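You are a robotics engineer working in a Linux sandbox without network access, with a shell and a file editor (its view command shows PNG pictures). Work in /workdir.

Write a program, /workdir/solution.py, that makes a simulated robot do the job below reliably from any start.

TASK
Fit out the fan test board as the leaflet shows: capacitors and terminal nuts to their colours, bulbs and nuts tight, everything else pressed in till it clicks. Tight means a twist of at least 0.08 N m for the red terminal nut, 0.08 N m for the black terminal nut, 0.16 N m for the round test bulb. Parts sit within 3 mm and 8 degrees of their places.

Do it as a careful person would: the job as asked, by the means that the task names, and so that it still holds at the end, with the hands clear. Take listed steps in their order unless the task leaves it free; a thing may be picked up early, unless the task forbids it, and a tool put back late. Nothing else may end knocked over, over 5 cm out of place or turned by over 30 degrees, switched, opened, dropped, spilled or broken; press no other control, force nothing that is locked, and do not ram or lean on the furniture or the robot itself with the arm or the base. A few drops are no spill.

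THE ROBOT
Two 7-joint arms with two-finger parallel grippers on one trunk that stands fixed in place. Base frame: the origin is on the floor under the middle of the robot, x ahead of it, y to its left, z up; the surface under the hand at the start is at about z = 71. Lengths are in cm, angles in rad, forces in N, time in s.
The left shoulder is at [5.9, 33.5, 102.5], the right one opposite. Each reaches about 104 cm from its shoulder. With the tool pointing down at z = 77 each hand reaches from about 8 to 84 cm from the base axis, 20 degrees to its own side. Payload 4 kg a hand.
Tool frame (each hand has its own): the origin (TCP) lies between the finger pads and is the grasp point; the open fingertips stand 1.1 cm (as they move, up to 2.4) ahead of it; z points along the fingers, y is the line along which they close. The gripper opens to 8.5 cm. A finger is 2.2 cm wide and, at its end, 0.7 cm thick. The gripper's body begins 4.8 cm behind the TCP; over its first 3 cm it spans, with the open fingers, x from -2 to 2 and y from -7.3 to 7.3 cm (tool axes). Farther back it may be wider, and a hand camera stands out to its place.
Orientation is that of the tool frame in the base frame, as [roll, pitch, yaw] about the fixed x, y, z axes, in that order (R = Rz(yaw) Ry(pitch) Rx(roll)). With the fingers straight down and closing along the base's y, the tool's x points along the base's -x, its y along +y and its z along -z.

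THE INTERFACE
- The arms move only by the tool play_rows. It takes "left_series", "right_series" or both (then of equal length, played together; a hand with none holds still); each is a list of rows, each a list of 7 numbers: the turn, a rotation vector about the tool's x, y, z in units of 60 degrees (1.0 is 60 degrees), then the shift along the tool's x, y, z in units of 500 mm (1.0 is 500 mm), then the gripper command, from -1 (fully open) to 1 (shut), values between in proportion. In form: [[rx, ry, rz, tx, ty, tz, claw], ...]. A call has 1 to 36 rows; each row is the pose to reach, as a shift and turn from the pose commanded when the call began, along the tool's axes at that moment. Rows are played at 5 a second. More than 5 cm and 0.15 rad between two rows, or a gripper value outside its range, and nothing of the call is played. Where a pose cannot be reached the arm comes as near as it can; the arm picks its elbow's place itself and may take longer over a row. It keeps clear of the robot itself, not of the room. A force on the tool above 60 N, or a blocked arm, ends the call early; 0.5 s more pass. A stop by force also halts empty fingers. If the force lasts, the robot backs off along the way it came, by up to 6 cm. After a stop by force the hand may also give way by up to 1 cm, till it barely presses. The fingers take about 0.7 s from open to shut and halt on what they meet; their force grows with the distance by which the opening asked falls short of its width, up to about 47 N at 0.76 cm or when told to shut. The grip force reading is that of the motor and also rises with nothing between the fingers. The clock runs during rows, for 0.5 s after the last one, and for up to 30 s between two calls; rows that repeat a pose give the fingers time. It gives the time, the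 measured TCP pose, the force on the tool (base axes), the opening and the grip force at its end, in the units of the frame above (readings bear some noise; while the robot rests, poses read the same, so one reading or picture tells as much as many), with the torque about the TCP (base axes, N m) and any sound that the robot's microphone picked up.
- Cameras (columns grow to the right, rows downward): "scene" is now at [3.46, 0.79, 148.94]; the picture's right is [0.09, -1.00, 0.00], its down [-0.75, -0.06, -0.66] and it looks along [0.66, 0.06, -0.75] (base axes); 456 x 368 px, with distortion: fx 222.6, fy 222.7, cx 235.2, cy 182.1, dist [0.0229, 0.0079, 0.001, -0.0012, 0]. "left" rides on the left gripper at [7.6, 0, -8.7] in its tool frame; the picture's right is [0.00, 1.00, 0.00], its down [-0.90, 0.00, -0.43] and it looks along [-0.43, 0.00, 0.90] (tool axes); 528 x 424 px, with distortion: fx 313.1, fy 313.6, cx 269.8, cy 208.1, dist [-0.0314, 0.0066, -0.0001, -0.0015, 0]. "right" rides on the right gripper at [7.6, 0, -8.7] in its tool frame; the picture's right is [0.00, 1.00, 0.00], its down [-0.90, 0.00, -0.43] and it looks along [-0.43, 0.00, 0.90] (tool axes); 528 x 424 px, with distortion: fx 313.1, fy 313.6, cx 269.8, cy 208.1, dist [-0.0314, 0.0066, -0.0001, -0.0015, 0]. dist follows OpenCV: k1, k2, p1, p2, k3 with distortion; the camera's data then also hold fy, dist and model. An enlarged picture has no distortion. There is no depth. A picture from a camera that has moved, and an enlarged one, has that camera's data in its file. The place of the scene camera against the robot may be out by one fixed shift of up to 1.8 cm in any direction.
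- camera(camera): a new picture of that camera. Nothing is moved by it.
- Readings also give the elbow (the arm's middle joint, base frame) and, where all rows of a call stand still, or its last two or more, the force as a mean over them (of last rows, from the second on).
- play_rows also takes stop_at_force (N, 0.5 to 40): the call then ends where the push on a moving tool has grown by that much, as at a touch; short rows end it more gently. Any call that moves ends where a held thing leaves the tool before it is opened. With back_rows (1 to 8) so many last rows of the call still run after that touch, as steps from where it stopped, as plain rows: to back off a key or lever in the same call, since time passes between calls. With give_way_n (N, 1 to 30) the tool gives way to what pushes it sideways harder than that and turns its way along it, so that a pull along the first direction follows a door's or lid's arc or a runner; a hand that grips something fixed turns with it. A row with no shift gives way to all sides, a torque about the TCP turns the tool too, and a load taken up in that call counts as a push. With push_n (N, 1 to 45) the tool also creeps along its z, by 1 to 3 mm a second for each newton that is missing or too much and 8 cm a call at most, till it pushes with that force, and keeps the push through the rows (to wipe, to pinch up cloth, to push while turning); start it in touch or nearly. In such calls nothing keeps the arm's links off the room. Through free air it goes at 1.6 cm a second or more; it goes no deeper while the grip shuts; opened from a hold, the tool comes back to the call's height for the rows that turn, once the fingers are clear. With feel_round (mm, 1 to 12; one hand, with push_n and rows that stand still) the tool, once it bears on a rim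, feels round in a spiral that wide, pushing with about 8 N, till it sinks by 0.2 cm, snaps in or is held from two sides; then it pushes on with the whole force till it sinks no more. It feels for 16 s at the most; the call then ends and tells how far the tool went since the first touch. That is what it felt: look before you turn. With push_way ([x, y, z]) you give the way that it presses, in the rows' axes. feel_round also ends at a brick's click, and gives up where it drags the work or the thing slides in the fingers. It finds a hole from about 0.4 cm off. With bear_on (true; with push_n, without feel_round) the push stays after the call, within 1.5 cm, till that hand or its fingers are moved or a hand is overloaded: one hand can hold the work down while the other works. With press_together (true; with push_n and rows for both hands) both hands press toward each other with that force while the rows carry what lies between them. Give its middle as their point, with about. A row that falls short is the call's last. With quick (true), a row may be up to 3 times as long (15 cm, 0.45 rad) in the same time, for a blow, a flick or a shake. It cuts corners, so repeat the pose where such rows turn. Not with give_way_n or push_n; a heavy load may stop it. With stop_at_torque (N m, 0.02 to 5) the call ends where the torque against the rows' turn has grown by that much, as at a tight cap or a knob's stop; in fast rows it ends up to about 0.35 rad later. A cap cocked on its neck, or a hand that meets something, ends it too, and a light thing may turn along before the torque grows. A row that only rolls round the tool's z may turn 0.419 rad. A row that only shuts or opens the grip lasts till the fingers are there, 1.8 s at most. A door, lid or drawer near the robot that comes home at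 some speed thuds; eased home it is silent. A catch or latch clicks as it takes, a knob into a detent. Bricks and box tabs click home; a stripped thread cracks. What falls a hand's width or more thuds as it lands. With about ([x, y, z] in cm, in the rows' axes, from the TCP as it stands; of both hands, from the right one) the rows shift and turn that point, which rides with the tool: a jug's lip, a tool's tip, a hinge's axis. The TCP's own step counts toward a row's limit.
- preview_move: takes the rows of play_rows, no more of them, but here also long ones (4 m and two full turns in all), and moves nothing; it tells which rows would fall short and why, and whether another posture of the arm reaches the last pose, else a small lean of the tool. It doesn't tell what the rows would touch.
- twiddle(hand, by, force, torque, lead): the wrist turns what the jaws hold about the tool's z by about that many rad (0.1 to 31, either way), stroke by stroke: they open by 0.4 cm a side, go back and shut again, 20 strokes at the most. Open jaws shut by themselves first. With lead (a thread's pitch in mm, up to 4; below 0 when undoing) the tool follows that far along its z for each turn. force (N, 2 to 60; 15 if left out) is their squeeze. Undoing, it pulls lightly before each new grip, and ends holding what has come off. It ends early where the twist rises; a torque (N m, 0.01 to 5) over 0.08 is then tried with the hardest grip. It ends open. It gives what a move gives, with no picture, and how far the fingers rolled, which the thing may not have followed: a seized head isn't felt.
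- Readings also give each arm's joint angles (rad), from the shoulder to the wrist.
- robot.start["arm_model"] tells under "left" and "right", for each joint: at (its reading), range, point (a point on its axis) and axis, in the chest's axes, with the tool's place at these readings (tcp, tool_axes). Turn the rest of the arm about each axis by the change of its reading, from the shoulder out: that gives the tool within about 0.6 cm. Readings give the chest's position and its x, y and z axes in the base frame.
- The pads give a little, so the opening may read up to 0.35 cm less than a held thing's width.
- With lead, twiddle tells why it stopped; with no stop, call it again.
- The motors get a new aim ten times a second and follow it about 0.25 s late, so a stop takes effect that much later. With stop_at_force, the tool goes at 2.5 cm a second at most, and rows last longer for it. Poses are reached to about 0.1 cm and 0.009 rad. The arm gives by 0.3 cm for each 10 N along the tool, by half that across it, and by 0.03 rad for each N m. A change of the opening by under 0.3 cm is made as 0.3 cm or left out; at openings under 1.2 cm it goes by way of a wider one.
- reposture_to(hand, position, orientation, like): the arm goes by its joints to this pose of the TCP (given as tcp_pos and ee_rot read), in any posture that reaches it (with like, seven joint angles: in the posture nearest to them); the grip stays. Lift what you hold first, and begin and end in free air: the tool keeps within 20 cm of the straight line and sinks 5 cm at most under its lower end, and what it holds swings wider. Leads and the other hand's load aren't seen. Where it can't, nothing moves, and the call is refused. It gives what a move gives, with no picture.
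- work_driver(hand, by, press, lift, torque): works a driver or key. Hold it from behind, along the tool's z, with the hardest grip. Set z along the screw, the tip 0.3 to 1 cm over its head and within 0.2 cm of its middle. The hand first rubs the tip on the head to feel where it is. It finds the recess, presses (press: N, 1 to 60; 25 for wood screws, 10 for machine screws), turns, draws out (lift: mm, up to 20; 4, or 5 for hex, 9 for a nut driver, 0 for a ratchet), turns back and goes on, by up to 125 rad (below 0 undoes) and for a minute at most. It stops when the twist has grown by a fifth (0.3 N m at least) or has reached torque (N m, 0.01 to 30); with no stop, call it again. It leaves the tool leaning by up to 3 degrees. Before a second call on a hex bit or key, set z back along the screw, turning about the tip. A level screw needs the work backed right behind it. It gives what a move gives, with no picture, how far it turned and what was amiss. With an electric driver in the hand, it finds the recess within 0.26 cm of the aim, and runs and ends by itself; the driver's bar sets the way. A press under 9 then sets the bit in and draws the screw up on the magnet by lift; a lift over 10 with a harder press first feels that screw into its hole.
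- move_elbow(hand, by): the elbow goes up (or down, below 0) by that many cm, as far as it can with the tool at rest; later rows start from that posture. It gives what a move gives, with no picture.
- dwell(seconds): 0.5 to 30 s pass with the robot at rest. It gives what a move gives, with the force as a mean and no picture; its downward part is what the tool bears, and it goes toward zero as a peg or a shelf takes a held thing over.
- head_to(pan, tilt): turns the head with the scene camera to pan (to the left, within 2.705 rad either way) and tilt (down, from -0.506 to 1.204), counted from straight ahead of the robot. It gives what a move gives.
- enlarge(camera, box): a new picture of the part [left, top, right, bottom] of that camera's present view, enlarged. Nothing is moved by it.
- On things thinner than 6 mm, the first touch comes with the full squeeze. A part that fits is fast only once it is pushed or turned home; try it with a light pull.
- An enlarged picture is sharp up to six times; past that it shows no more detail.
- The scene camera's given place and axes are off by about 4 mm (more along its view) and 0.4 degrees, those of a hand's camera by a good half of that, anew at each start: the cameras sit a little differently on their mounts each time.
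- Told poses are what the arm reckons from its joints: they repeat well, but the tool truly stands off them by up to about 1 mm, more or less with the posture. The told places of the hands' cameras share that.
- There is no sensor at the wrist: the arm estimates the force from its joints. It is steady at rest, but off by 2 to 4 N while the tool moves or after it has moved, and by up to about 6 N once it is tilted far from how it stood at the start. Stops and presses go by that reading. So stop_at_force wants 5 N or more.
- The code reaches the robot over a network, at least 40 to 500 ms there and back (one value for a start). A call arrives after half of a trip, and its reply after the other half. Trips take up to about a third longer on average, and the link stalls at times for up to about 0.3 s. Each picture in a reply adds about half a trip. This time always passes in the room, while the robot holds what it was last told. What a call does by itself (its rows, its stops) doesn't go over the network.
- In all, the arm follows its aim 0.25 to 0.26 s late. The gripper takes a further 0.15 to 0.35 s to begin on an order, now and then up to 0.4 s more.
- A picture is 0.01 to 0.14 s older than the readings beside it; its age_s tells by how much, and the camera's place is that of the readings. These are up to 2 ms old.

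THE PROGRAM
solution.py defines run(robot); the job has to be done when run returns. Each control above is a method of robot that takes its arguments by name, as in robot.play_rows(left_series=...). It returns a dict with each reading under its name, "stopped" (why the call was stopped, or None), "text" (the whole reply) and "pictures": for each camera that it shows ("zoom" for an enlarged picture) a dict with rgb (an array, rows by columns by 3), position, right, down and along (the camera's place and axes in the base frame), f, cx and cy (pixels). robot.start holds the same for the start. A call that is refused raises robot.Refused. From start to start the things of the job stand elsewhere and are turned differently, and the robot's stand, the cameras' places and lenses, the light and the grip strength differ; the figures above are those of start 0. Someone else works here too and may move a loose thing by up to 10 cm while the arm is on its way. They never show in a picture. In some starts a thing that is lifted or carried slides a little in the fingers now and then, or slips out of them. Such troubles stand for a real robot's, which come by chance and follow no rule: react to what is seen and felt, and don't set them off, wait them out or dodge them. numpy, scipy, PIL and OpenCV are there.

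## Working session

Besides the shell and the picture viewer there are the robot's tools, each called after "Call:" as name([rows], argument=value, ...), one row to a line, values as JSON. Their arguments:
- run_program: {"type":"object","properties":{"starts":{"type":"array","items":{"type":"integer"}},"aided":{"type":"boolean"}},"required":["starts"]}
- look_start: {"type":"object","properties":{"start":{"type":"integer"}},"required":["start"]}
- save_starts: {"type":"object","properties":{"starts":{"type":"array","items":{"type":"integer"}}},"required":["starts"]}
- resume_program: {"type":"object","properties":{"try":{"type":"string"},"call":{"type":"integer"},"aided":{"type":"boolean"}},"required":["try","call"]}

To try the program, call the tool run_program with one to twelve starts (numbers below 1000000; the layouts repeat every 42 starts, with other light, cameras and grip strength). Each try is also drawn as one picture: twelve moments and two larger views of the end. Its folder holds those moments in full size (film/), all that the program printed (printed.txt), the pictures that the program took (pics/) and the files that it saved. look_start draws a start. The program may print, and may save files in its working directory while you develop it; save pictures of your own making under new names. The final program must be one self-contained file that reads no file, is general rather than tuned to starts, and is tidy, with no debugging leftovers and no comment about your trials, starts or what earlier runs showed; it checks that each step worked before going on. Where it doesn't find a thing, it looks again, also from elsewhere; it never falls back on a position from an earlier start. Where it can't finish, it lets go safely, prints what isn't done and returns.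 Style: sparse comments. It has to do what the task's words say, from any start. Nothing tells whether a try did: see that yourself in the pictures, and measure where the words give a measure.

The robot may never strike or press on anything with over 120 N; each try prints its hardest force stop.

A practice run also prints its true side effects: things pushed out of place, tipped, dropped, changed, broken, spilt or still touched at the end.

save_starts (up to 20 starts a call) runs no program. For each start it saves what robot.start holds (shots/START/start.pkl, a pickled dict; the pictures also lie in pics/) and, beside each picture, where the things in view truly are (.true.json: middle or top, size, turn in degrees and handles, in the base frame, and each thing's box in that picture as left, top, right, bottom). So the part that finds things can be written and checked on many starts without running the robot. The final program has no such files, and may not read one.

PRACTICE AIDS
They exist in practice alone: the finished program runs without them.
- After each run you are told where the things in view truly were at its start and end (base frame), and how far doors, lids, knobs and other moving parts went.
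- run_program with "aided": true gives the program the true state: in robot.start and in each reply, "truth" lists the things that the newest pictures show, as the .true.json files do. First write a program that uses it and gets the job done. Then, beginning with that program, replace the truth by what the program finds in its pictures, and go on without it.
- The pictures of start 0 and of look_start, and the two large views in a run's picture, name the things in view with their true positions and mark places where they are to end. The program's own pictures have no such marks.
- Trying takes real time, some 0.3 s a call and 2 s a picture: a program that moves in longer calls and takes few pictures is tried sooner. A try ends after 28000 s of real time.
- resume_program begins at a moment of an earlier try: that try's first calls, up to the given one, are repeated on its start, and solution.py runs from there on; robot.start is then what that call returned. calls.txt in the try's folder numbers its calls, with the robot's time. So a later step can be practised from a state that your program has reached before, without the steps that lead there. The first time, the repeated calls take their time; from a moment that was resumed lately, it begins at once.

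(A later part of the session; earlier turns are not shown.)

```bash
cd /workdir && sed -n 300,539p dev/f_plan.py; cat dev/z_debug.py dev/off.py dev/mk.py
```

```text
    def seat_costs(self):
        return {arm: self.seating(arm, self.grasps)[0] for arm in self.arms}

    def stands(self):
        """Where the part may be stood upright, and the cost of going on from there."""
        plate = apply(self.bench.board, np.array([-6.8, -2.5, 0]))
        is_free = np.ptp(self.relief.top.take(self.relief.cells(grid(plate, self.kind.shape.reach + 0.7, 0.15)))) < 0.1
        spots = plate if is_free else self.clearing(), self.clearing(True)
        poses = np.vstack([self.resting(UPRIGHT, spot) for spot in spots])
        onward = np.full(len(poses), np.inf)
        for arm in self.arms:
            good = np.argsort(self.seat_costs[arm])[:40]
            cost = hold_costs(arm, self.relief, poses, self.grasps[good], slacks=(0.5,))[0] + self.seat_costs[arm][good]
            onward = np.minimum(onward, cost.min(1))
        onward = onward.reshape(2, -1, 1 if self.kind.round else 6)
        return poses, SET_DOWN + (onward.min(1, keepdims=True) + np.zeros(onward.shape) + [[[0]], [[0.6]]]).ravel()

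    def standing(self, arm, grasps):
        if self.kind.family not in ("rocker", "regulator", "knob", "capacitor", "nut"):
            return np.full(len(grasps), np.inf), np.zeros((len(grasps), 4, 4))
        poses, onward = self.stands
        cost = hold_costs(arm, self.relief, poses, grasps, 47, 1.5, (0.5,))[0] + onward[:, None]
        return cost.min(0), poses[cost.argmin(0)]

    def ending(self, arm):
        """For each grasp, the cost of going on without another handover."""
        if arm not in self.ends:
            cost = self.seat_costs[arm].copy()
            if cost.min() > SET_DOWN + self.seat_costs[self.other(arm)].min() - 1:
                firm = np.nonzero(self.grasps.flaw < 0.8)[0]
                cost[firm] = np.minimum(cost[firm], self.standing(arm, self.grasps[firm])[0])
            self.ends[arm] = cost
        return self.ends[arm]

    def onward(self, arm, grasps, costs):
        """Of these grasps at these costs, the one with the cheapest route: its index and the step that follows."""
        other = self.other(arm)
        cost, poses = self.seating(arm, grasps)
        k = (cost + costs).argmin()
        best = Step(cost[k] + costs[k], "insert", arm, grasps[k], poses[k]), k
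        if best[0].cost > costs.min() + SET_DOWN + 0.5:
            cost, poses = self.standing(arm, grasps)
            k = (cost + costs).argmin()
            best = min(best, (Step(cost[k] + costs[k], "set down", arm, grasps[k], poses[k]), k))
        if best[0].cost > costs.min() + HANDOVER + 0.5:
            cost, k, taken = relay(self.kind, grasps, costs, self.grasps, self.ending(other))
            best = min(best, (Step(cost, "hand over", other, taken), k))
        if best[0].cost > costs.min() + 2 * HANDOVER + self.ending(arm).min() + 1.5:
            level = np.round(self.grasps.G[:, 2, 2], 2)
            middle = [np.where((level == z) & (self.grasps.width == w), self.grasps.flaw, np.inf).argmin()
                      for z in (1, 0.87, 0.5, 0) for w in np.unique(self.grasps.width)]
            for m in set(middle):
                between_hands = self.grasps[[m]]
                cost, k, taken = relay(self.kind, grasps, costs, between_hands, between_hands.flaw)
                if cost + HANDOVER < best[0].cost:
                    cost = relay(self.kind, between_hands, np.array([cost]), self.grasps, self.ending(arm))[0]
                    best = min(best, (Step(cost, "hand over", other, taken), k))
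        return best

    def picks(self, arm, T):
        """The ways for an arm to take the part where it lies."""
        if self.kind.round and abs(T[2, 2]) < 0.995:
            T = pose(frame(T[:3, 2], np.cross(EZ, T[:3, 2])), T[:3, 3])
        poses = T @ self.kind.twins
        cost, slack = hold_costs(arm, self.relief, poses, self.grasps)
        twin = cost.argmin(0)
        cost, slack = cost.min(0), slack[twin, np.arange(len(twin))]
        use = np.argsort(cost)[:min(150, np.isfinite(cost).sum())]
        return self.grasps[use], cost[use], poses[twin[use]], slack[use]

    def from_rest(self, T):
        best = Step()
        for arm in self.arms:
            grasps, costs, poses, slack = self.picks(arm, T)
            if len(costs) and costs.min() < best.cost:
                step, k = self.onward(arm, grasps, costs)
                if step < best:
                    best = Step(step.cost, "pick", arm, grasps[k], poses[k], slack[k])
        return best

    def from_hand(self, arm):
        """The next step with the held part; a grasp that is nearly as planned goes on as planned."""
        step = self.onward(arm, single(arm.grasp), np.zeros(1))[0]
        if np.all(np.less(gap(arm.grasp.G, arm.planned.G), (0.35, 0.12))):
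            planned = self.onward(arm, single(arm.planned), np.full(1, 1.5))[0] if step.cost > HANDOVER else step
            step = min(step, planned)
        return step

    def aside(self, arm, grasp):
        """How to put the part down out of the way, in whichever rest is easiest."""
        poses, spot = [], self.clearing(self.part.setbacks % 2 == 1)
        for rest in self.kind.rests:
            spun = rest @ yaws(5 if self.kind.round else 180)
            poses.append(self.resting(spun[(spun[:, 2] @ grasp.G[:3, 2]).argmin()], spot))
        if self.kind.name == "bulb":
            holders = [self.bench.mats["left"] @ shift(*at, self.kind.in_holder) for at in HOLDERS["bulb"]]
            poses += [T @ self.kind.twins for T in holders
                      if self.relief.top.take(self.relief.cells(T[:3, 3])) < T[2, 3] + 3]
        poses = np.vstack(poses)
        cost = hold_costs(arm, self.relief, poses, single(grasp), 60, slacks=(0.5,))[0][:, 0]
        return Step(cost.min(), "set down", arm, grasp, poses[cost.argmin()])

    def to_clearing(self):
        """How to take the part only to put it down elsewhere."""
        best = Step()
        for arm in self.arms:
            grasps, costs, poses, slack = self.picks(arm, self.part.T)
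            for k in range(min(5, len(costs))):
                cost = costs[k] + self.aside(arm, grasps[k]).cost
                best = min(best, Step(cost, "shift", arm, grasps[k], poses[k], slack[k]))
        return best

    def rescue(self):
        """How to lift the part out of a tight spot by any pinch at all."""
        pinches, best = makeshift_grasps(self.kind.shape, self.part.T), Step()
        if not pinches:
            return best
        grasps = Grasps(*zip(*pinches))
        tried = sum(np.einsum("nij,ij->n", grasps.G[:, :3, :3], bad.G[:3, :3]) > 2.8 for bad in self.part.bad_holds)
        for arm in self.arms:
            (cost,), (slack,) = hold_costs(arm, self.relief, self.part.T[None], grasps)
            k = (cost + tried).argmin()
            best = min(best, Step((cost + tried)[k], "shift", arm, grasps[k], self.part.T, slack[k]))
        return best

    def nudge(self):
        """A push with shut fingers that slides the part free: the arm, where the tool starts, and its way."""
        T, shape, crowded = self.part.T, self.kind.shape, Relief(self.bench)
        skin, tip = apply(T, shape.skin[:, :3]), Grasps([shift(z=-fingertip(0))], [0], [0])
        best = np.inf, None, None, None

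        def caught(way):
            return (skin[:, 2] < self.relief.top.take(self.relief.cells(skin + way)) - 0.25).sum()

        for heading, arm in itertools.product(yaws(22.5), self.arms):
            leans = about(unit(np.cross(self.part.centre - arm.link.shoulder, EZ)), np.array([0, 20, 35]) * DEG)
            R = (leans[:, None] @ heading @ yaws(90) @ FINGERS_DOWN).reshape(-1, 3, 3)
            places = np.array(list(itertools.product(-np.arange(1, 5, 0.25), (0, -0.6, 0.6), (-0.45, 0.1))))
            starts = pose(R, (self.part.centre + places @ heading.T)[:, None]).reshape(-1, 4, 4)
            cost = hold_costs(arm, crowded, starts, tip, slacks=(0.0,))[0][:, 0]
            cost += np.repeat(np.abs(places) @ (1, 1, 0) + places[:, 2], len(R))
            start = starts[cost.argmin()] @ tip.G[0]
            for far in (1.0, 2.0, 3.2):
                ways = np.outer(np.arange(0.2, far + 0.3, 0.2), heading[:, 0])
                if (cost.min() > best[0] or not np.isfinite(cost.min()) or max(map(caught, ways)) > caught(0) + 1
                        or np.isinf(self.relief.crowding(pose(None, ways) @ start, hand_cloud(0, 0.0))).any()):
                    break
                after = min(self.picks(a, moved(T, far * heading[:, 0]))[1].min(initial=8) for a in self.arms)
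                best = min(best, (cost.min() + after + 0.3 * far, arm, start, ways[-1]), key=first_of)
        return best[1:]

    def meeting(self, giver, held, taker, taken):
        """Where to hold the part so that the other hand can take it."""
        zs = held.G[:3, 2], taken.G[:3, 2]
        own = frame(zs[0] - zs[1], zs[0] + zs[1] + 1e-3 * held.G[:3, 0])
        lines = [about(EZ, a * DEG) @ about(EX, b * DEG) @ EY * -giver.link.side
                 for a in (-30, 0, 30) for b in (-20, 0, 20)]
        R = (np.array([frame(line, -EZ) for line in lines])[:, None] @ yaws(20)).reshape(-1, 3, 3) @ own.T
        R = R[np.maximum(R[:, 2] @ zs[0], R[:, 2] @ zs[1]) < 0.15]
        spots = apply(self.bench.origin, np.array([(x, y, 4) for x in (-9, -2) for y in (-23, -11, 0, 11, 23)]))
        T = pose(R, spots[:, None] - R @ self.kind.shape.middle).reshape(-1, 4, 4)
        hands = (giver, held, (0, 7)), (taker, taken, (0, 13))

        def strain(T):
            worst = np.array([arm.link.solve(T @ g.G @ shift(z=-back))[1] for arm, g, backs in hands for back in backs])
            return np.where(worst.max(0) < 0.85, (worst ** 2).sum(0), np.inf)

        T = T[np.argsort(strain(T))[:200]]
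        T[:, 2, 3] += np.max([self.relief.lift(T @ g.G @ shift(z=-back), hand_cloud(float(g.width), 0.5))
                              for _, g, backs in hands for back in backs], 0)
        centre = apply(T, self.kind.shape.middle[None])[:, 0]
        below = self.relief.top.take(self.relief.cells(centre))
        cost = strain(T) + 0.06 * (centre[:, 2] - below) + 0.4 * (below > self.bench.table + 3) - 0.02 * centre[:, 0]
        return T[cost.argmin()] if np.isfinite(cost.min()) else None


def centred(width, z, tilts):
    """Tool poses that pinch a part's axis at height z from above, leaning by each of the tilts."""
    R = about(EY, np.array(tilts) * DEG) @ FINGERS_DOWN
    return Grasps(pose(R, z * EZ - R[:, :, 2] * (fingertip(width) - 1.1)), np.full(len(R), width), np.zeros(len(R)))


TURNING = {"nut": centred(2.48, 1.4, [0]), "bulb": centred(4.5, 5.35, [0, 15, -15, 30, -30, 45, -45])}


def strokes(arm, relief, T, grasps):
    """The handiest stroke that screws in a part standing at T: its cost, its grasp, and its first and last turn."""
    poses = T @ pose(about(EZ, -np.arange(24) * 15 * DEG))
    cost, best = hold_costs(arm, relief, poses, grasps, 47, 1.0, (0.35,))[0], (np.inf, None, 0, 0)
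    for k in range(len(grasps)):
        wrist = arm.link.solve(poses @ grasps.G[k])[0][:, 6]
        cost[~arm.link.is_steady(poses @ grasps.G[k]), k] = np.inf
        for first in range(24):
            run = (first + np.arange(21)) % 24
            fine = np.isfinite(cost[run, k]) & (np.abs(np.diff(wrist[run], prepend=wrist[first])) < 1)
            for n in range(3, np.argmin([*fine, False]) + 1):
                price = cost[run[:n], k].max() + 14 / n
                if price < best[0]:
                    best = price, grasps[k], -first * 15 * DEG, -(first + n - 1) * 15 * DEG
    return best


class Job:
    """A place on the board and its kind of part.

    The heights are those of the part's foot: when it is home, when it meets the rim, how far below the rim it has
    surely entered, and how far above home it has surely been caught. A thread has a pitch, and a run in rad."""

    def __init__(self, name, x, y, home, rim, entry, catch, pitch=0.0, run=0.0):
        self.kind, self.seat, self.pitch, self.run = KINDS[name], shift(x, y, home), pitch, run
        self.depth, self.entry, self.catch = rim - home, entry, catch
        self.part, self.done, self.proud, self.turned = None, False, 0.0, 0.0

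    def takes(self, kind, T, board):
        """Whether a part at this pose stands in this place."""
        T = inv(board @ self.seat) @ T
        return kind is self.kind and np.hypot(*T[:2, 3]) < 0.6 and -0.6 < T[2, 3] < self.depth + 0.6 and T[2, 2] > 0.9

    def receive(self, part, board):
        self.proud, self.turned = float(np.clip((inv(board @ self.seat) @ part.T)[2, 3], 0, self.depth)), 0.0
        self.part, part.bay, part.held = part, self.seat, False

    def __str__(self):
        return f"{self.kind.name} at ({self.seat[0, 3]:.1f}, {self.seat[1, 3]:.1f}) on the board"


def jobs():
    """The steps of the leaflet, in order."""
    return [*[Job("rocker", 0, y, -1.1, 0, 0.3, -0.1) for y in BAYS],
            Job("regulator", 0, 11.2, -1.1, 0, 0.3, -0.1),
            Job("knob", 0, 11.2, 1.6, 2.7, 0.5, -0.3),
            Job("lens", 0, 5, -1.0, 0, 0.45, -0.3),
            *[Job(c + " capacitor", ROW, y, 0.1, 1.4, 0.5, 0.0) for c, y in zip(RING_COLOURS, BAYS)],
            *[Job("fuse", -ROW, y, 1.4, 2.5, 0.3, 0.1) for y in FUSE_BAYS],
            *[Job("link", -ROW, y, 0.25, 1.3, 0.5, -0.3) for y in BAYS[:2]],
            *[Job(c + " nut", -ROW, y, 0.55, 1.8, 0.3, 0.35, 0.12, 35) for c, y in TERMINALS.items()],
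            *[Job("bulb", ROW, y, 0.8, 2.95, 0.85, 0.35, 0.36, 17) for y in SOCKETS]]


# DEBUG
import os, pickle, sys, time, glob, traceback
np.set_printoptions(suppress=True, precision=2, linewidth=250)
STATE = dict(calls=0, time=0.0, snaps=0, log=None, robot=None)
def eul(T): return Rotation.from_matrix(T[:3, :3]).as_euler('xyz', degrees=True).round(1)
def note(*a):
    if STATE['log']:
        print(f"{STATE['time']:7.1f}", *[round(float(x), 2) if isinstance(x, (float, np.floating)) else x for x in a], file=STATE['log'], flush=True)
def begin(robot):
    STATE.update(log=open('log.txt', 'w'), calls_log=open('mycalls.txt', 'w'), robot=robot, time=robot.start['time'], t0=time.time())
    os.makedirs('dbg', exist_ok=True)
    for side in ('left', 'right'):
        if side not in robot.start.get('pictures', {}):
            robot.start.setdefault('pictures', {})[side] = robot.camera(camera=side)['pictures'][side]
def called(arm, control, arguments, reply):
    STATE['time'] = reply.get('time', STATE['time'])
    if control in ('camera', 'enlarge'):
        STATE['truth'] = reply.get('truth'); return
    extra = {k: v for k, v in reply.items() if not k.startswith(('time', 'stopped', 'stops so far', 'text', 'pictures', 'truth', 'chest', 'head', 'left_', 'right_', 'left joints allow', 'right joints allow'))}
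    args = {k: (len(v) if k.endswith('series') else np.round(v, 2).tolist() if not isinstance(v, str) else v) for k, v in arguments.items()}
    r = lambda n: reply.get(arm.side + '_' + n)
    print(f"{STATE['time']:7.1f}", control, args, 'p', r('tcp_pos'), 'F', r('contact_force'), 'M', r('moment'), 'w', r('gripper_width'), r('grasp_force'), 'q', r('joint angles'), (reply['stopped'] or '')[:110], extra or '', file=STATE['calls_log'], flush=True)
    if (extra and extra != {'heard': 'snap'} and 'sank and bears' not in str(reply['stopped'])) or (reply['stopped'] and not any(w in reply['stopped'] for w in ('as much as was asked', 'sank and bears'))): note('    !', arm.side, control, (reply['stopped'] or '')[:110], extra or '')
def plan_note(job, step):
    if step.action:
        tool = None if step.T is None else step.T @ step.grasp.G
        note(' >', step.action, step.arm.side, round(float(step.cost), 1), 'w', step.grasp and float(step.grasp.width), '' if tool is None else (tool[:3, 3].round(1), 'tilt', round(angle(tool[:3, 2], -EZ) / DEG)), step.slack)
def snap(tag, views, items, others=None):
    for v in views:
        im = np.clip(v.rgb[..., ::-1], 0, 255).astype('u1').copy()
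        for sh, T in items:
            if sh is LEAFLET: continue
            seen = open_edges(sh, T, v, in_line(sh, T, v, items if others is None else others), 1); P, M, role, _ = sh.contour(apply(inv(T), v.eye)); role = np.minimum(role, seen); seen = role > 0
            for q, r in zip(v.project(apply(T, P[seen])), role[seen]):
                cv2.circle(im, (int(q[0] * 16), int(q[1] * 16)), 16 if len(views) == 1 else 8, [0, (255, 255, 0), (0, 255, 255), (0, 255, 0)][r], -1, cv2.LINE_AA, 4)
        STATE['snaps'] += 1
        name = f"dbg/{STATE['time']:06.1f}_{STATE['snaps']:03d}_{tag}"
        cv2.imwrite(name + '.jpg', im)
        if len(views) == 1 or tag == 'inspect':
            names = {id(k.shape): k.name for k in KINDS.values()}; names.update({id(BOARD): 'board', id(LEAFLET): 'leaflet', id(MATS['left']): 'left', id(MATS['right']): 'right'})
            blind = lambda s: names.get(id(s)) or next(round(w / 10, 1) for w in range(90) if hand_shape.cache_info() and abs(s.corners[0][:, 1].max() + w / 20) < 0.03)
            pickle.dump(dict(png=cv2.imencode('.jpg', np.clip(v.rgb, 0, 255).astype('u1'), [1, 97])[1], f=v.f, centre=v.centre, T=v.T, blinds=[(blind(s), T) for s, T in v.blinds], items=[(names[id(s)], T) for s, T in items], others=[(names[id(s)], T) for s, T in others or []], truth=STATE.get('truth')), open(name + '.pkl', 'wb'))
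def dump(f):
    b = f.bench
    return dict(board=b.board, origin=b.origin, mats=b.mats, parts=[(p.T, p.bay, p.last_seen, p.setbacks) for p in b.parts], jobs=[(None if j.part is None else b.parts.index(j.part), j.done) for j in f.jobs], arms=[(a.mount, a.balance, a.opening, a.lens | dict(rgb=a.lens['rgb'].shape)) for a in f.arms], job=None, time=STATE['time'])
def checkpoint(f, job):
    k = (f.jobs + [None]).index(job)
    note('=====', k, job, 'cpu', round(time.process_time()), 'real', round(time.time() - STATE['t0']))
    pickle.dump(dump(f), open(f'dbg/state{k:02d}.pkl', 'wb'))
def restore(f):
    if not CFG.get('state') or f.robot.start['time'] < 1: return False
    d, b = pickle.load(open(CFG['state'], 'rb')), f.bench
    b.board, b.origin, b.mats = d['board'], d['origin'], d['mats']
    for p, v in zip(b.parts, d['parts']): p.T, p.bay, p.last_seen, p.setbacks = v
    for j, (k, done) in zip(f.jobs, d['jobs']): j.part, j.done = None if k is None else b.parts[k], done
    for a, v in zip(f.arms, d['arms']): a.mount, a.balance, a.opening = v[:3]
    return True
def skip(job):
    only = CFG.get('only', {}).get(int(round(STATE['robot'].start['left_tcp_pos'][0] * 100)))
    return job.done or (only is not None and not any(w in job.kind.name for w in only.split()))
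_run = run
def run(robot):
    try: _run(robot)
    except Exception: note(traceback.format_exc()); print('CRASH', traceback.format_exc()[-300:])
    note('END cpu', round(time.process_time()), 'real', round(time.time() - STATE['t0']))
def print(*a, **k):
    import builtins
    if 'file' in k: builtins.print(*a, **k)
    else: note(*a)
"""offline Fitter from a state file: F=fitter(start,'runs/.../stateNN.pkl')"""
import os; os.environ['PARTS']='a_geom b_models c_vision d_arm e_bench f_plan g_job'
exec(open('/workdir/dev/lib.py').read())
def note(*a): print(*a)
class FakeRobot:
    Refused=KeyError
    def __init__(s,k): s.start=pickle.load(open(f'/workdir/shots/{k%42}/start.pkl','rb'))
def fitter(k,path):
    f=Fitter(FakeRobot(k)); d,b=pickle.load(open(path,'rb')),f.bench
    b.board,b.origin,b.mats=d['board'],d['origin'],d['mats']
    for p,v in zip(b.parts,d['parts']): p.T,p.bay,p.last_seen,p.setbacks=v
    for j,(k,done) in zip(f.jobs,d['jobs']): j.part,j.done=None if k is None else b.parts[k],done
    return f
SH={k.name:k.shape for k in KINDS.values()}; SH.update(board=BOARD,leaflet=LEAFLET,**MATS)
def saved(path):
    d=pickle.load(open(path,'rb')); v=View.__new__(View); v.f,v.centre,v.T=d['f'],d['centre'],d['T']; v.rgb=np.float32(cv2.imdecode(d['png'],1)); v.size=np.array(v.rgb.shape[1::-1])
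    v.blinds=[(SH[s] if isinstance(s,str) else hand_shape(s),T) for s,T in d['blinds']]
    return v,d['items'],[(SH[s],T) for s,T in d['others']]
#!/usr/bin/env python3
"""mk.py [final] [start=kinds ...] [state=path]"""
import sys,re,pickle,py_compile
src=''.join(open(f'/workdir/dev/{f}.py').read() for f in 'a_geom b_models c_vision d_arm e_bench f_plan g_job'.split())
if 'final' in sys.argv:
    src=''.join(l for l in src.splitlines(True) if not l.rstrip().endswith('#D'))
    src=re.sub(r'\n{4,}','\n\n\n',src)
else:
    cfg={'only':{}}
    for a in sys.argv[1:]:
        k,v=a.split('=')
        if k.isdigit(): cfg['only'][int(round(pickle.load(open(f'/workdir/shots/{k}/start.pkl','rb'))['left_tcp_pos'][0]*100))]=v.replace(',',' ')
        else: cfg[k]=v
    src+=open('/workdir/dev/z_debug.py').read()+f'CFG = {cfg!r}\n'
open('/workdir/solution.py','w').write(src); py_compile.compile('/workdir/solution.py',doraise=True); print(len(src.splitlines()),'lines')
```

```bash
cd /workdir && cat dev/c_vision.py
```

```text
# ---------------------------------------------------------------- vision

def colour_table():
    r, g, b = np.meshgrid(*[np.arange(4.0, 256, 8) + 10] * 3, indexing="ij")
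    rg, gb, light = np.log(r / g).ravel(), np.log(g / b).ravel(), np.log((r + g + b) / 3).ravel()
    grain = 3 / np.exp(light) + 0.11 * ((np.maximum(r, g).ravel() - 238) / 16).clip(0, 1)
    table = []
    for u, v, su, sv, dark, bright in PALETTE.values():
        far = ((rg - u) / np.hypot(su, grain)) ** 2 + ((gb - v) / np.hypot(sv, grain)) ** 2
        beyond = np.maximum(np.log(dark + 10) - light, light - np.log(bright + 10)).clip(0) / 0.15
        table.append(1 / (1 + (far / 2.5) ** 2 + beyond ** 2))
    return np.array(table, np.float32)


LIKE = colour_table()
DEBUG = []  #D


def colour_index(rgb):
    k = np.minimum(rgb, 255).astype(np.int32) >> 3
    return (k[..., 0] << 10) + (k[..., 1] << 5) + k[..., 2]


def white_balance(rgb):
    """The gains that turn a picture's brightest unsaturated pixels white."""
    pixels = np.float32(rgb[rgb.max(2) < 250])
    light = np.log(pixels[pixels.sum(1) >= np.percentile(pixels.sum(1), 95)] + 1)
    return np.exp((0.005, -0.01, 0) - np.median(light - light.mean(1, keepdims=True), 0))


class View:
    """An undistorted picture with its camera's pose and what stood before the lens."""

    def __init__(self, picture, T=None, balance=(1, 1, 1), blinds=()):
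        self.f, self.centre = picture["f"], np.array([picture["cx"], picture["cy"]])
        self.T = told_pose(picture) if T is None else T
        self.blinds = list(blinds)
        rgb = picture["rgb"]
        if "dist" in picture:
            told, wanted = (np.c_[np.diag([self.f, fy, 1])[:, :2], [*self.centre, 1]] for fy in (picture["fy"], self.f))
            rgb = cv2.undistort(rgb, told, np.array(picture["dist"]), None, wanted)
        self.rgb = cv2.GaussianBlur(rgb.astype(np.float32) * np.float32(balance), (0, 0), 0.7)
        self.size = np.array(rgb.shape[1::-1])

    @property
    def eye(self):
        return self.T[:3, 3]

    def project(self, P):
        c = (P - self.eye) @ self.T[:3, :3]
        return c[..., :2] / np.maximum(c[..., 2:], 0.1) * self.f + self.centre

    def shows(self, uv, border=5):
        return ((uv > border) & (uv < self.size - border)).all(-1)

    def sample(self, uv):
        grid = np.float32(uv.reshape(len(uv), -1, 2))
        return cv2.remap(self.rgb, grid, None, cv2.INTER_LINEAR, borderMode=cv2.BORDER_REPLICATE).reshape(
            *uv.shape[:-1], 3)

    def profiles(self, X, M, steps, apart):
        """The colours on three lines side by side through each point X along M, and the middle line's pixels."""
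        uv = self.project(X)
        across = (self.project(X + 0.01 * M) - uv) * 100
        aside = (unit(across[:, ::-1] * [1, -1]) * apart)[:, None, None] * np.array([-1, 0, 1])[:, None, None]
        line = uv[:, None] + across[:, None] * steps[:, None]
        return self.sample(line[:, None] + aside), line

    def colours(self, P):
        return self.sample(self.project(P)) if len(P) else np.zeros((0, 3))

    def likeness(self, P, colour):
        return LIKE[colour, colour_index(self.colours(P))]

    def clear(self, P, others, margin=-0.08):
        """Which points are in the picture and hidden by none of the other things."""
        seen = self.shows(self.project(P))
        for shape, T in [*self.blinds, *others]:
            back = inv(T)
            seen[seen] = ~shape.hides(apply(back, P[seen]), apply(back, self.eye), margin)
        return seen


def told_pose(picture):
    return pose(turn(rotvec(np.stack([picture[k] for k in ("right", "down", "along")], 1))), picture["position"])


def in_line(shape, T, view, others):
    """Those of the other things that stand near the line of sight."""
    to = apply(T, shape.middle) - view.eye
    return [(s, U) for s, U in others if U is not T
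            and np.linalg.norm(np.cross(apply(U, s.middle) - view.eye, unit(to))) < s.reach + shape.reach]


def open_edges(shape, T, view, others, every):
    """Caps the edges' roles: at 0 where they are hidden, at a crease where a white part lies behind its own outline."""
    eye = apply(inv(T), view.eye)
    P, M, role, colour = shape.contour(eye, every)
    seen = role > 0
    lifted = P[seen] + M[seen] * 0.04 * (role[seen] == 3)[:, None] + unit(eye - P[seen]) * 0.15
    seen[seen] = ~shape.hides(lifted, eye) & view.clear(apply(T, lifted), others)
    inner = seen & (role == 3) & (colour == COLOURS.index("white")) & (shape.reach < 5)
    inner[inner] = shape.hides(2 * (P + 0.15 * M)[inner] - eye, eye)
    return 3 * seen - 2 * inner


def find_edges(view, X, M, role, colour, span):
    """For each model edge point, how far out along its normal the picture's edge lies, and how sure that is."""
    pixel = np.linalg.norm(X - view.eye, axis=1).mean() / view.f
    n = int(np.clip(span / pixel, 3, 12))
    step = max(pixel, span / n)
    s = np.arange(-n - 3, n + 4) * step
    lines, line = view.profiles(X, M, s, 1.5 * step / pixel)
    profile = lines.mean(1)
    rise = np.linalg.norm(profile[:, 2:] - profile[:, :-2], axis=-1)
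    a, b, c = rise[:, 1:-3], rise[:, 2:-2], rise[:, 3:-1]
    like = LIKE[colour[:, None], colour_index(profile)]
    inner, outer = np.maximum(like[:, :-6], like[:, 1:-5]), np.minimum(like[:, 6:], like[:, 5:-1])
    tint = (0.15 + 0.85 * inner) * np.where(role[:, None] == 1, 0.15 + 0.85 * outer,
                                            1 - 0.5 * outer * (colour[:, None] > 0))
    contrast = b / (profile[:, 3:-3].mean(-1) + 30)
    worth = ((b >= c) & (b > a)) * tint * ((contrast - 0.03) / 0.15).clip(0, 1)
    k = (worth * contrast ** 0.3 * np.exp(-0.5 * (s[3:-3] / (0.7 * span + 0.5 * pixel)) ** 2)).argmax(1)
    i = np.arange(len(X))
    offset = s[3:-3][k] + step * (0.5 * (a - c)[i, k] / np.minimum((a - 2 * b + c)[i, k], -1e-6)).clip(-1, 1)
    return offset, worth[i, k] * view.shows(line[i, k + 3]), pixel


def belief(shift_by, turn_by, axes=np.eye(3)):
    """The information matrix of a pose known to within these shifts and turns about the given axes."""
    info = np.zeros((6, 6))
    for k, spread in ((0, shift_by), (3, turn_by)):
        info[k:k + 3, k:k + 3] = axes / (np.ones(3) * spread) ** 2 @ axes.T
    return info


def fit(shape, T, views, spans, info, others=(), every=1, play=0.04, mount=None):
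    """Moves the shape onto the pictures' edges. With mount, the cameras' common error is solved for too."""
    first, nudges = T, np.zeros((len(views), 2))
    others = [in_line(shape, T, v, others) for v in views]
    size, drift = 12 + 2 * len(views), np.zeros(6)
    for n, span in enumerate(spans):
        if n % 3 == 0:
            seen = [open_edges(shape, T, v, o, every) for v, o in zip(views, others)]
        centre, rows = apply(T, shape.middle), [np.zeros((0, size + 3))]
        for k, view in enumerate(views):
            U = moved(T, view.T[:3, :2] @ nudges[k])
            P, M, role, colour = shape.contour(apply(inv(U), view.eye), every)
            role = np.minimum(role, seen[k])
            use = role > 0
            if use.sum() < 3:
                continue
            X, M, axes = apply(U, P[use]), M[use] @ T[:3, :3].T, view.T[:3, :3]
            offset, worth, pixel = find_edges(view, X, M, role[use], colour[use], span)
            row = np.zeros((len(X), size + 3))
            row[:, :3], row[:, 3:6] = M, np.cross(X - centre, M)
            row[:, 6:9], row[:, 9:12] = -M @ axes, -np.cross(X - view.eye, M) @ axes
            row[:, 12 + 2 * k:14 + 2 * k] = M @ axes[:, :2]
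            row[:, -3], row[:, -1] = offset, 0.3 * span + 0.5 * pixel
            row[:, -2] = worth * np.where(role[use] == 1, 0.3, 1) * every / (pixel + 0.04 + 0.3 * span) ** 2
            rows.append(row)
        rows = np.vstack(rows)
        J, (offset, worth, scale) = rows[:, :size], rows[:, size:].T
        prior = np.diag(np.r_[np.zeros(6), np.full(6, 1e12 if mount is None else 0), np.full(size - 12, play ** -2)])
        prior[:6, :6] = info
        prior[6:12, 6:12] += 0 if mount is None else mount
        pull = -prior @ np.r_[centre - apply(first, shape.middle), rotvec(T[:3, :3] @ first[:3, :3].T), drift,
                              nudges.ravel()]
        d, weight = np.zeros(size), worth
        for _ in range(4):
            d = np.linalg.solve(J.T @ (J * weight[:, None]) + prior, J.T @ (weight * offset) + pull)
            weight = worth / (1 + ((offset - J @ d) / scale) ** 2) ** 2
        T = pose(turn(d[3:6]), centre + d[:3]) @ moved(T, -centre)
        nudges += d[12:].reshape(-1, 2)
        if mount is not None:
            drift += d[6:12]
            for view in views:
                view.T = view.T @ pose(turn(d[9:12]), d[6:9])
    return T


def judge(shape, T, views, others=(), colour=None):
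    """How well the pictures bear out the shape at this pose, from 0 to 1."""
    edge, skin, spill = np.zeros((3, 2)) + [0, 2]
    for view in views:
        near, eye = in_line(shape, T, view, others), apply(inv(T), view.eye)
        P, M, role, hue = shape.contour(eye)
        role = np.minimum(role, open_edges(shape, T, view, near, 1))
        if np.count_nonzero(role) < 3:
            continue
        P, M, role, hue = (a[role > 0] for a in (P, M, role, hue))
        X, M = apply(T, P), M @ T[:3, :3].T
        offset, worth, pixel = find_edges(view, X, M, role, hue, 0.12)
        weight = np.where(role == 1, 0.15, 1)
        edge += weight @ (worth ** 0.5 * np.exp(-(offset / (0.07 + 0.6 * pixel)) ** 2)), weight.sum()
        beside = (X + M * (0.15 + 2 * pixel))[(role == 3) & (hue == colour)]
        beside = beside[view.clear(beside, near)]
        spill += view.likeness(beside, colour).sum(), len(beside)
        P, hue = shape.skin[:, :3], shape.skin[:, 6].astype(int)
        facing = (unit(eye - P) * shape.skin[:, 3:6]).sum(1)
        use = (facing > 0.15) & ~shape.hides(P + unit(eye - P) * 0.1, eye) & view.clear(apply(T, P), near)
        weight = (facing * shape.skin[:, 7])[use]
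        skin += weight @ view.likeness(apply(T, P[use]), hue[use]), weight.sum()
    DEBUG[:] = edge[0] / edge[1], skin[0] / skin[1], spill[0] / spill[1], edge[1]  #D
    return edge[0] / (edge[1] + 3) * skin[0] / skin[1] * (1 - 0.3 * spill[0] / spill[1])


def support(shape, T, view, others, doubt=1.0, leeway=0.05):
    """Whatever the colours: the length of the shape's edges that a close picture shows, less what it lacks."""
    P, M, role, _ = shape.contour(apply(inv(T), view.eye))
    role = np.minimum(role, open_edges(shape, T, view, in_line(shape, T, view, others), 1))
    if np.count_nonzero(role) < 3:
        return -99.0
    X, M, role = apply(T, P[role > 0]), M[role > 0] @ T[:3, :3].T, role[role > 0]
    pixel = np.linalg.norm(X - view.eye, axis=1).mean() / view.f
    s = np.arange(-6, 7) * max(pixel, 0.02)
    lines = view.profiles(X, M, s, 2.5 * s[7] / pixel)[0]
    profile = lines.mean(1)
    rise = np.linalg.norm(profile[:, 2:] - profile[:, :-2], axis=-1)
    peak, astray = rise[:, 1:-1], 1.2 * np.linalg.norm(lines[:, 2, 2:-2] - lines[:, 0, 2:-2], axis=-1)
    found = ((peak >= rise[:, 2:]) & (peak > rise[:, :-2])) * peak ** 2 / (peak ** 2 + astray ** 2 + 1e-9)
    found *= ((peak / (profile[:, 2:-2].mean(-1) + 30) - 0.012) / 0.06).clip(0, 1) * np.exp(-(s[2:-2] / leeway) ** 2)
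    gain, loss = np.array([(0, 0), (1, 0.05), (3.8, 1.6), (2.9, 1.4)])[role].T
    return shape.step * np.where(np.abs(M @ view.T[:3, 0]) > 0.8, 0.5, 1) @ (gain * found.max(1) - doubt * loss)


def slopes(image):
    """Per pixel, the squared strength of the edge, and its direction as a vector at twice the angle."""
    gx, gy = (cv2.Sobel(image, cv2.CV_32F, *d, scale=0.25) for d in ((1, 0), (0, 1)))
    xx, xy, yy = (gx * gx).sum(2), (gx * gy).sum(2), (gy * gy).sum(2)
    return xx + yy, np.dstack([xx - yy, 2 * xy])


def has_slid(shape, before, T, view):
    """Whether the edges of a held part, at T in the earlier picture, have shifted in the later one."""
    middle = apply(inv(before.T) @ T, shape.middle)
    cells = np.stack(np.meshgrid(np.arange(-150, 150), np.arange(-195, 195), 0), -1)[:, :, 0]
    plane, fields = middle + cells * shape.reach / 130, []
    for v in (before, view):
        strength, heading = slopes(cv2.GaussianBlur(np.log(v.sample(v.project(apply(v.T, plane))) + 20), (0, 0), 1.3))
        fields.append(heading / (strength[..., None] + 0.0016))
    P = apply(before.T, plane[1::3, 1::3].reshape(-1, 3) * (1 + 1.5 / middle[2]))
    on_part = shape.hides(apply(inv(T), 2 * P - before.eye), apply(inv(T), before.eye), -0.07)
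    on_part &= before.clear(P, [], -0.15)
    pattern = fields[0] * np.kron(on_part.reshape(130, 100), np.ones((3, 3), np.float32))[..., None]
    match = cv2.matchTemplate(fields[1], pattern[45:-45, 4:-4], cv2.TM_CCORR) / ((pattern ** 2).sum() + 1e-6)
    GATE[:] = match[44:47, 3:6].max(), match.max()  #D
    return match[44:47, 3:6].max() < max(0.91 * match.max(), 0.2)


GATE = []  #D


class Cues:
    """Maps of a picture for the search: one for each colour and one for each direction of edge."""

    PAD, BINS = 70, 8

    def __init__(self, view, slack):
        self.view = view
        layers = [LIKE[k, colour_index(view.rgb)] for k in range(len(COLOURS))]
        strength, heading = slopes(view.rgb)
        strength = ((np.sqrt(strength) / (view.rgb.mean(2) + 30) - 0.04) / 0.25).clip(0, 1)
        heading = 0.5 * np.arctan2(heading[..., 1], heading[..., 0])
        for k in range(self.BINS):
            layers.append(strength * np.cos(heading - np.float32(k * np.pi / self.BINS)) ** 8)
        free = np.ones(view.rgb.shape[:2], np.uint8)
        for shape, T in view.blinds:
            for corners in shape.corners:
                if (apply(inv(view.T) @ T, corners)[:, 2] > 1).all():
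                    cv2.fillConvexPoly(free, cv2.convexHull(np.int32(view.project(apply(T, corners)))), 0)
        self.free = np.pad(cv2.erode(free, np.ones((5, 5), np.uint8)), self.PAD) > 0
        self.maps = np.stack([np.where(self.free, np.pad(cv2.GaussianBlur(m, (0, 0), slack), self.PAD) * 255, 70)
                              .astype(np.uint8) for m in layers])

    def cells(self, P):
        uv = np.rint(self.view.project(P)).astype(int).clip(-self.PAD, self.view.size + self.PAD - 1) + self.PAD
        return uv[..., 1] * self.free.shape[1] + uv[..., 0]

    def probes(self, shape, R, centre, colour, every):
        """For the shape at centre in each turn R: cells to read, and their weights as edge, skin and surroundings."""
        view = self.view
        eye = (view.eye - centre) @ R + shape.middle
        P, M, role, hue = shape.contour(eye, every)
        skin = shape.skin[::(every + 1) // 2]
        facing = (unit(eye[:, None] - skin[:, :3]) * skin[:, 3:6]).sum(-1).clip(0) * (skin[:, 6] > 0) * skin[:, 7]
        X, beside, on = (centre + (Q - shape.middle) @ R.transpose(0, 2, 1) for Q in (P, P + 0.45 * M, skin[:, :3]))
        d = view.project(beside) - view.project(X)
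        heading = np.rint(np.arctan2(d[..., 1], d[..., 0]) / np.pi * self.BINS).astype(int) % self.BINS
        for Q, layer, weight in ((X, len(COLOURS) + heading, np.array([0, 0.2, 1, 1])[role]),
                                 (on, skin[:, 6].astype(int), facing), (beside, colour, (role == 3) * (hue == colour))):
            weight = np.float32(weight * view.shows(view.project(Q)))
            keep = np.argsort(-weight, 1)[:, :max(1, (weight > 0).sum(1).max())]
            yield (np.take_along_axis(a, keep, 1) for a in (self.cells(Q) + layer * self.free.size, weight))


def scan(shape, colour, R, centres, cues, every, gate=0.0):
    """Scores of the shape for each place of its middle and each turn."""
    scores = np.zeros((len(centres), len(R)), np.float32)
    cells = np.array([c.cells(centres) for c in cues], int)
    seen = np.array([c.free.take(k) for c, k in zip(cues, cells)])
    like = np.array([c.maps[colour].take(k) for c, k in zip(cues, cells)]) / 255
    likely = np.nonzero((like * seen).sum(0) > gate * np.maximum(seen.sum(0), min(2, len(cues))) - 1e-9)[0]
    tiles = (centres[likely, :2] // 6) @ [1, 1000]
    for tile in np.unique(tiles):
        i = likely[tiles == tile]
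        middle, sums = centres[i].mean(0), np.zeros((2, 3, len(i), len(R)), np.float32)
        for c, cell, counts in zip(cues, cells[:, i], seen[:, i] | (gate == 0)):
            if counts.any():
                for n, (probe, weight) in enumerate(c.probes(shape, R, middle, colour, every)):
                    found = c.maps.take((cell[counts] - c.cells(middle))[:, None, None] + probe, mode="clip")
                    sums[0, n, counts] += np.einsum("nkp,kp->nk", found, weight) / 255
                    sums[1, n, counts] += weight.sum(1)
        edge, skin, spill = sums[0] / (sums[1] + 3)
        scores[i] = edge * skin * (1 - 0.5 * spill)
    return scores


def grid(centre, radius, step):
    steps = np.arange(-radius, radius + 1e-6, step)
    return np.stack(np.meshgrid(steps, steps, 0), -1).reshape(-1, 3) + centre


def locate(shape, colour, T, views, radius, swivel, others=()):
    """Seeks a large level thing within radius and swivel of the pose T; gives its score and its pose."""
    colour, R = COLOURS.index(colour), about(EZ, np.arange(-swivel, swivel + 1, 3) * DEG) @ T[:3, :3]
    centres = grid(apply(T, shape.middle), radius, 0.8)
    scores = scan(shape, colour, R, centres, [Cues(v, 2.0) for v in views], 5)
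    found = []
    for _ in range(3 + swivel // 45):
        n, k = np.unravel_index(scores.argmax(), scores.shape)
        scores[np.linalg.norm(centres - centres[n], axis=1) < 2 + swivel / 45] *= R[:, 0] @ R[k, 0] < 0.8
        U = fit(shape, pose(R[k], centres[n] - R[k] @ shape.middle), views, (1.2, 1, 0.7, 0.5, 0.3, 0.2),
                belief((3, 3, 0.05), (0.001, 0.001, 0.1)), others, 2, 0.15)
        found.append((judge(shape, U, views, others, colour), U))
    RATIO[:] = sorted([(round(float(c), 2), round(float(np.arctan2(U[1, 0], U[0, 0]) / DEG))) for c, U in found], reverse=True)  #D
    return max(found, key=lambda f: f[0] + 0.015 * f[1][:3, 0] @ T[:3, 0])


def guesses(kind, places, cues, most):
    """The likeliest poses of a part. Places lists how it may rest, how that leans, and on which ground points."""
    shape, found = kind.shape, []
    for rest, lean, ground in places:
        on_axis = abs(rest[2, 2]) > 0.99
        R = lean @ yaws(360 if on_axis and kind.round else 12, 180 if on_axis else 360) @ rest
        centres = ground + lean[:, 2] * ((shape.middle - shape.points) @ rest[2]).max()
        scores = scan(shape, kind.colour, R, centres, cues, 3, 0.3)
        alike = np.einsum("aij,bij->ab", R, R) > 1 + 2 * np.cos(40 * DEG)
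        for _ in range(most):
            if scores.max(initial=0) < 0.03:
                break
            n, k = np.unravel_index(scores.argmax(), scores.shape)
            found.append((scores[n, k], pose(R[k], centres[n] - R[k] @ shape.middle)))
            scores[np.linalg.norm(centres - centres[n], axis=1) < 1.5] *= ~alike[k]
    best = []
    for _, T in sorted(found, key=lambda f: -f[0]):
        if len(best) < most and all(np.any(np.greater(kind.differ(T, U), (0.7, 0.2))) for U in best):
            best.append(T)
    return best
```

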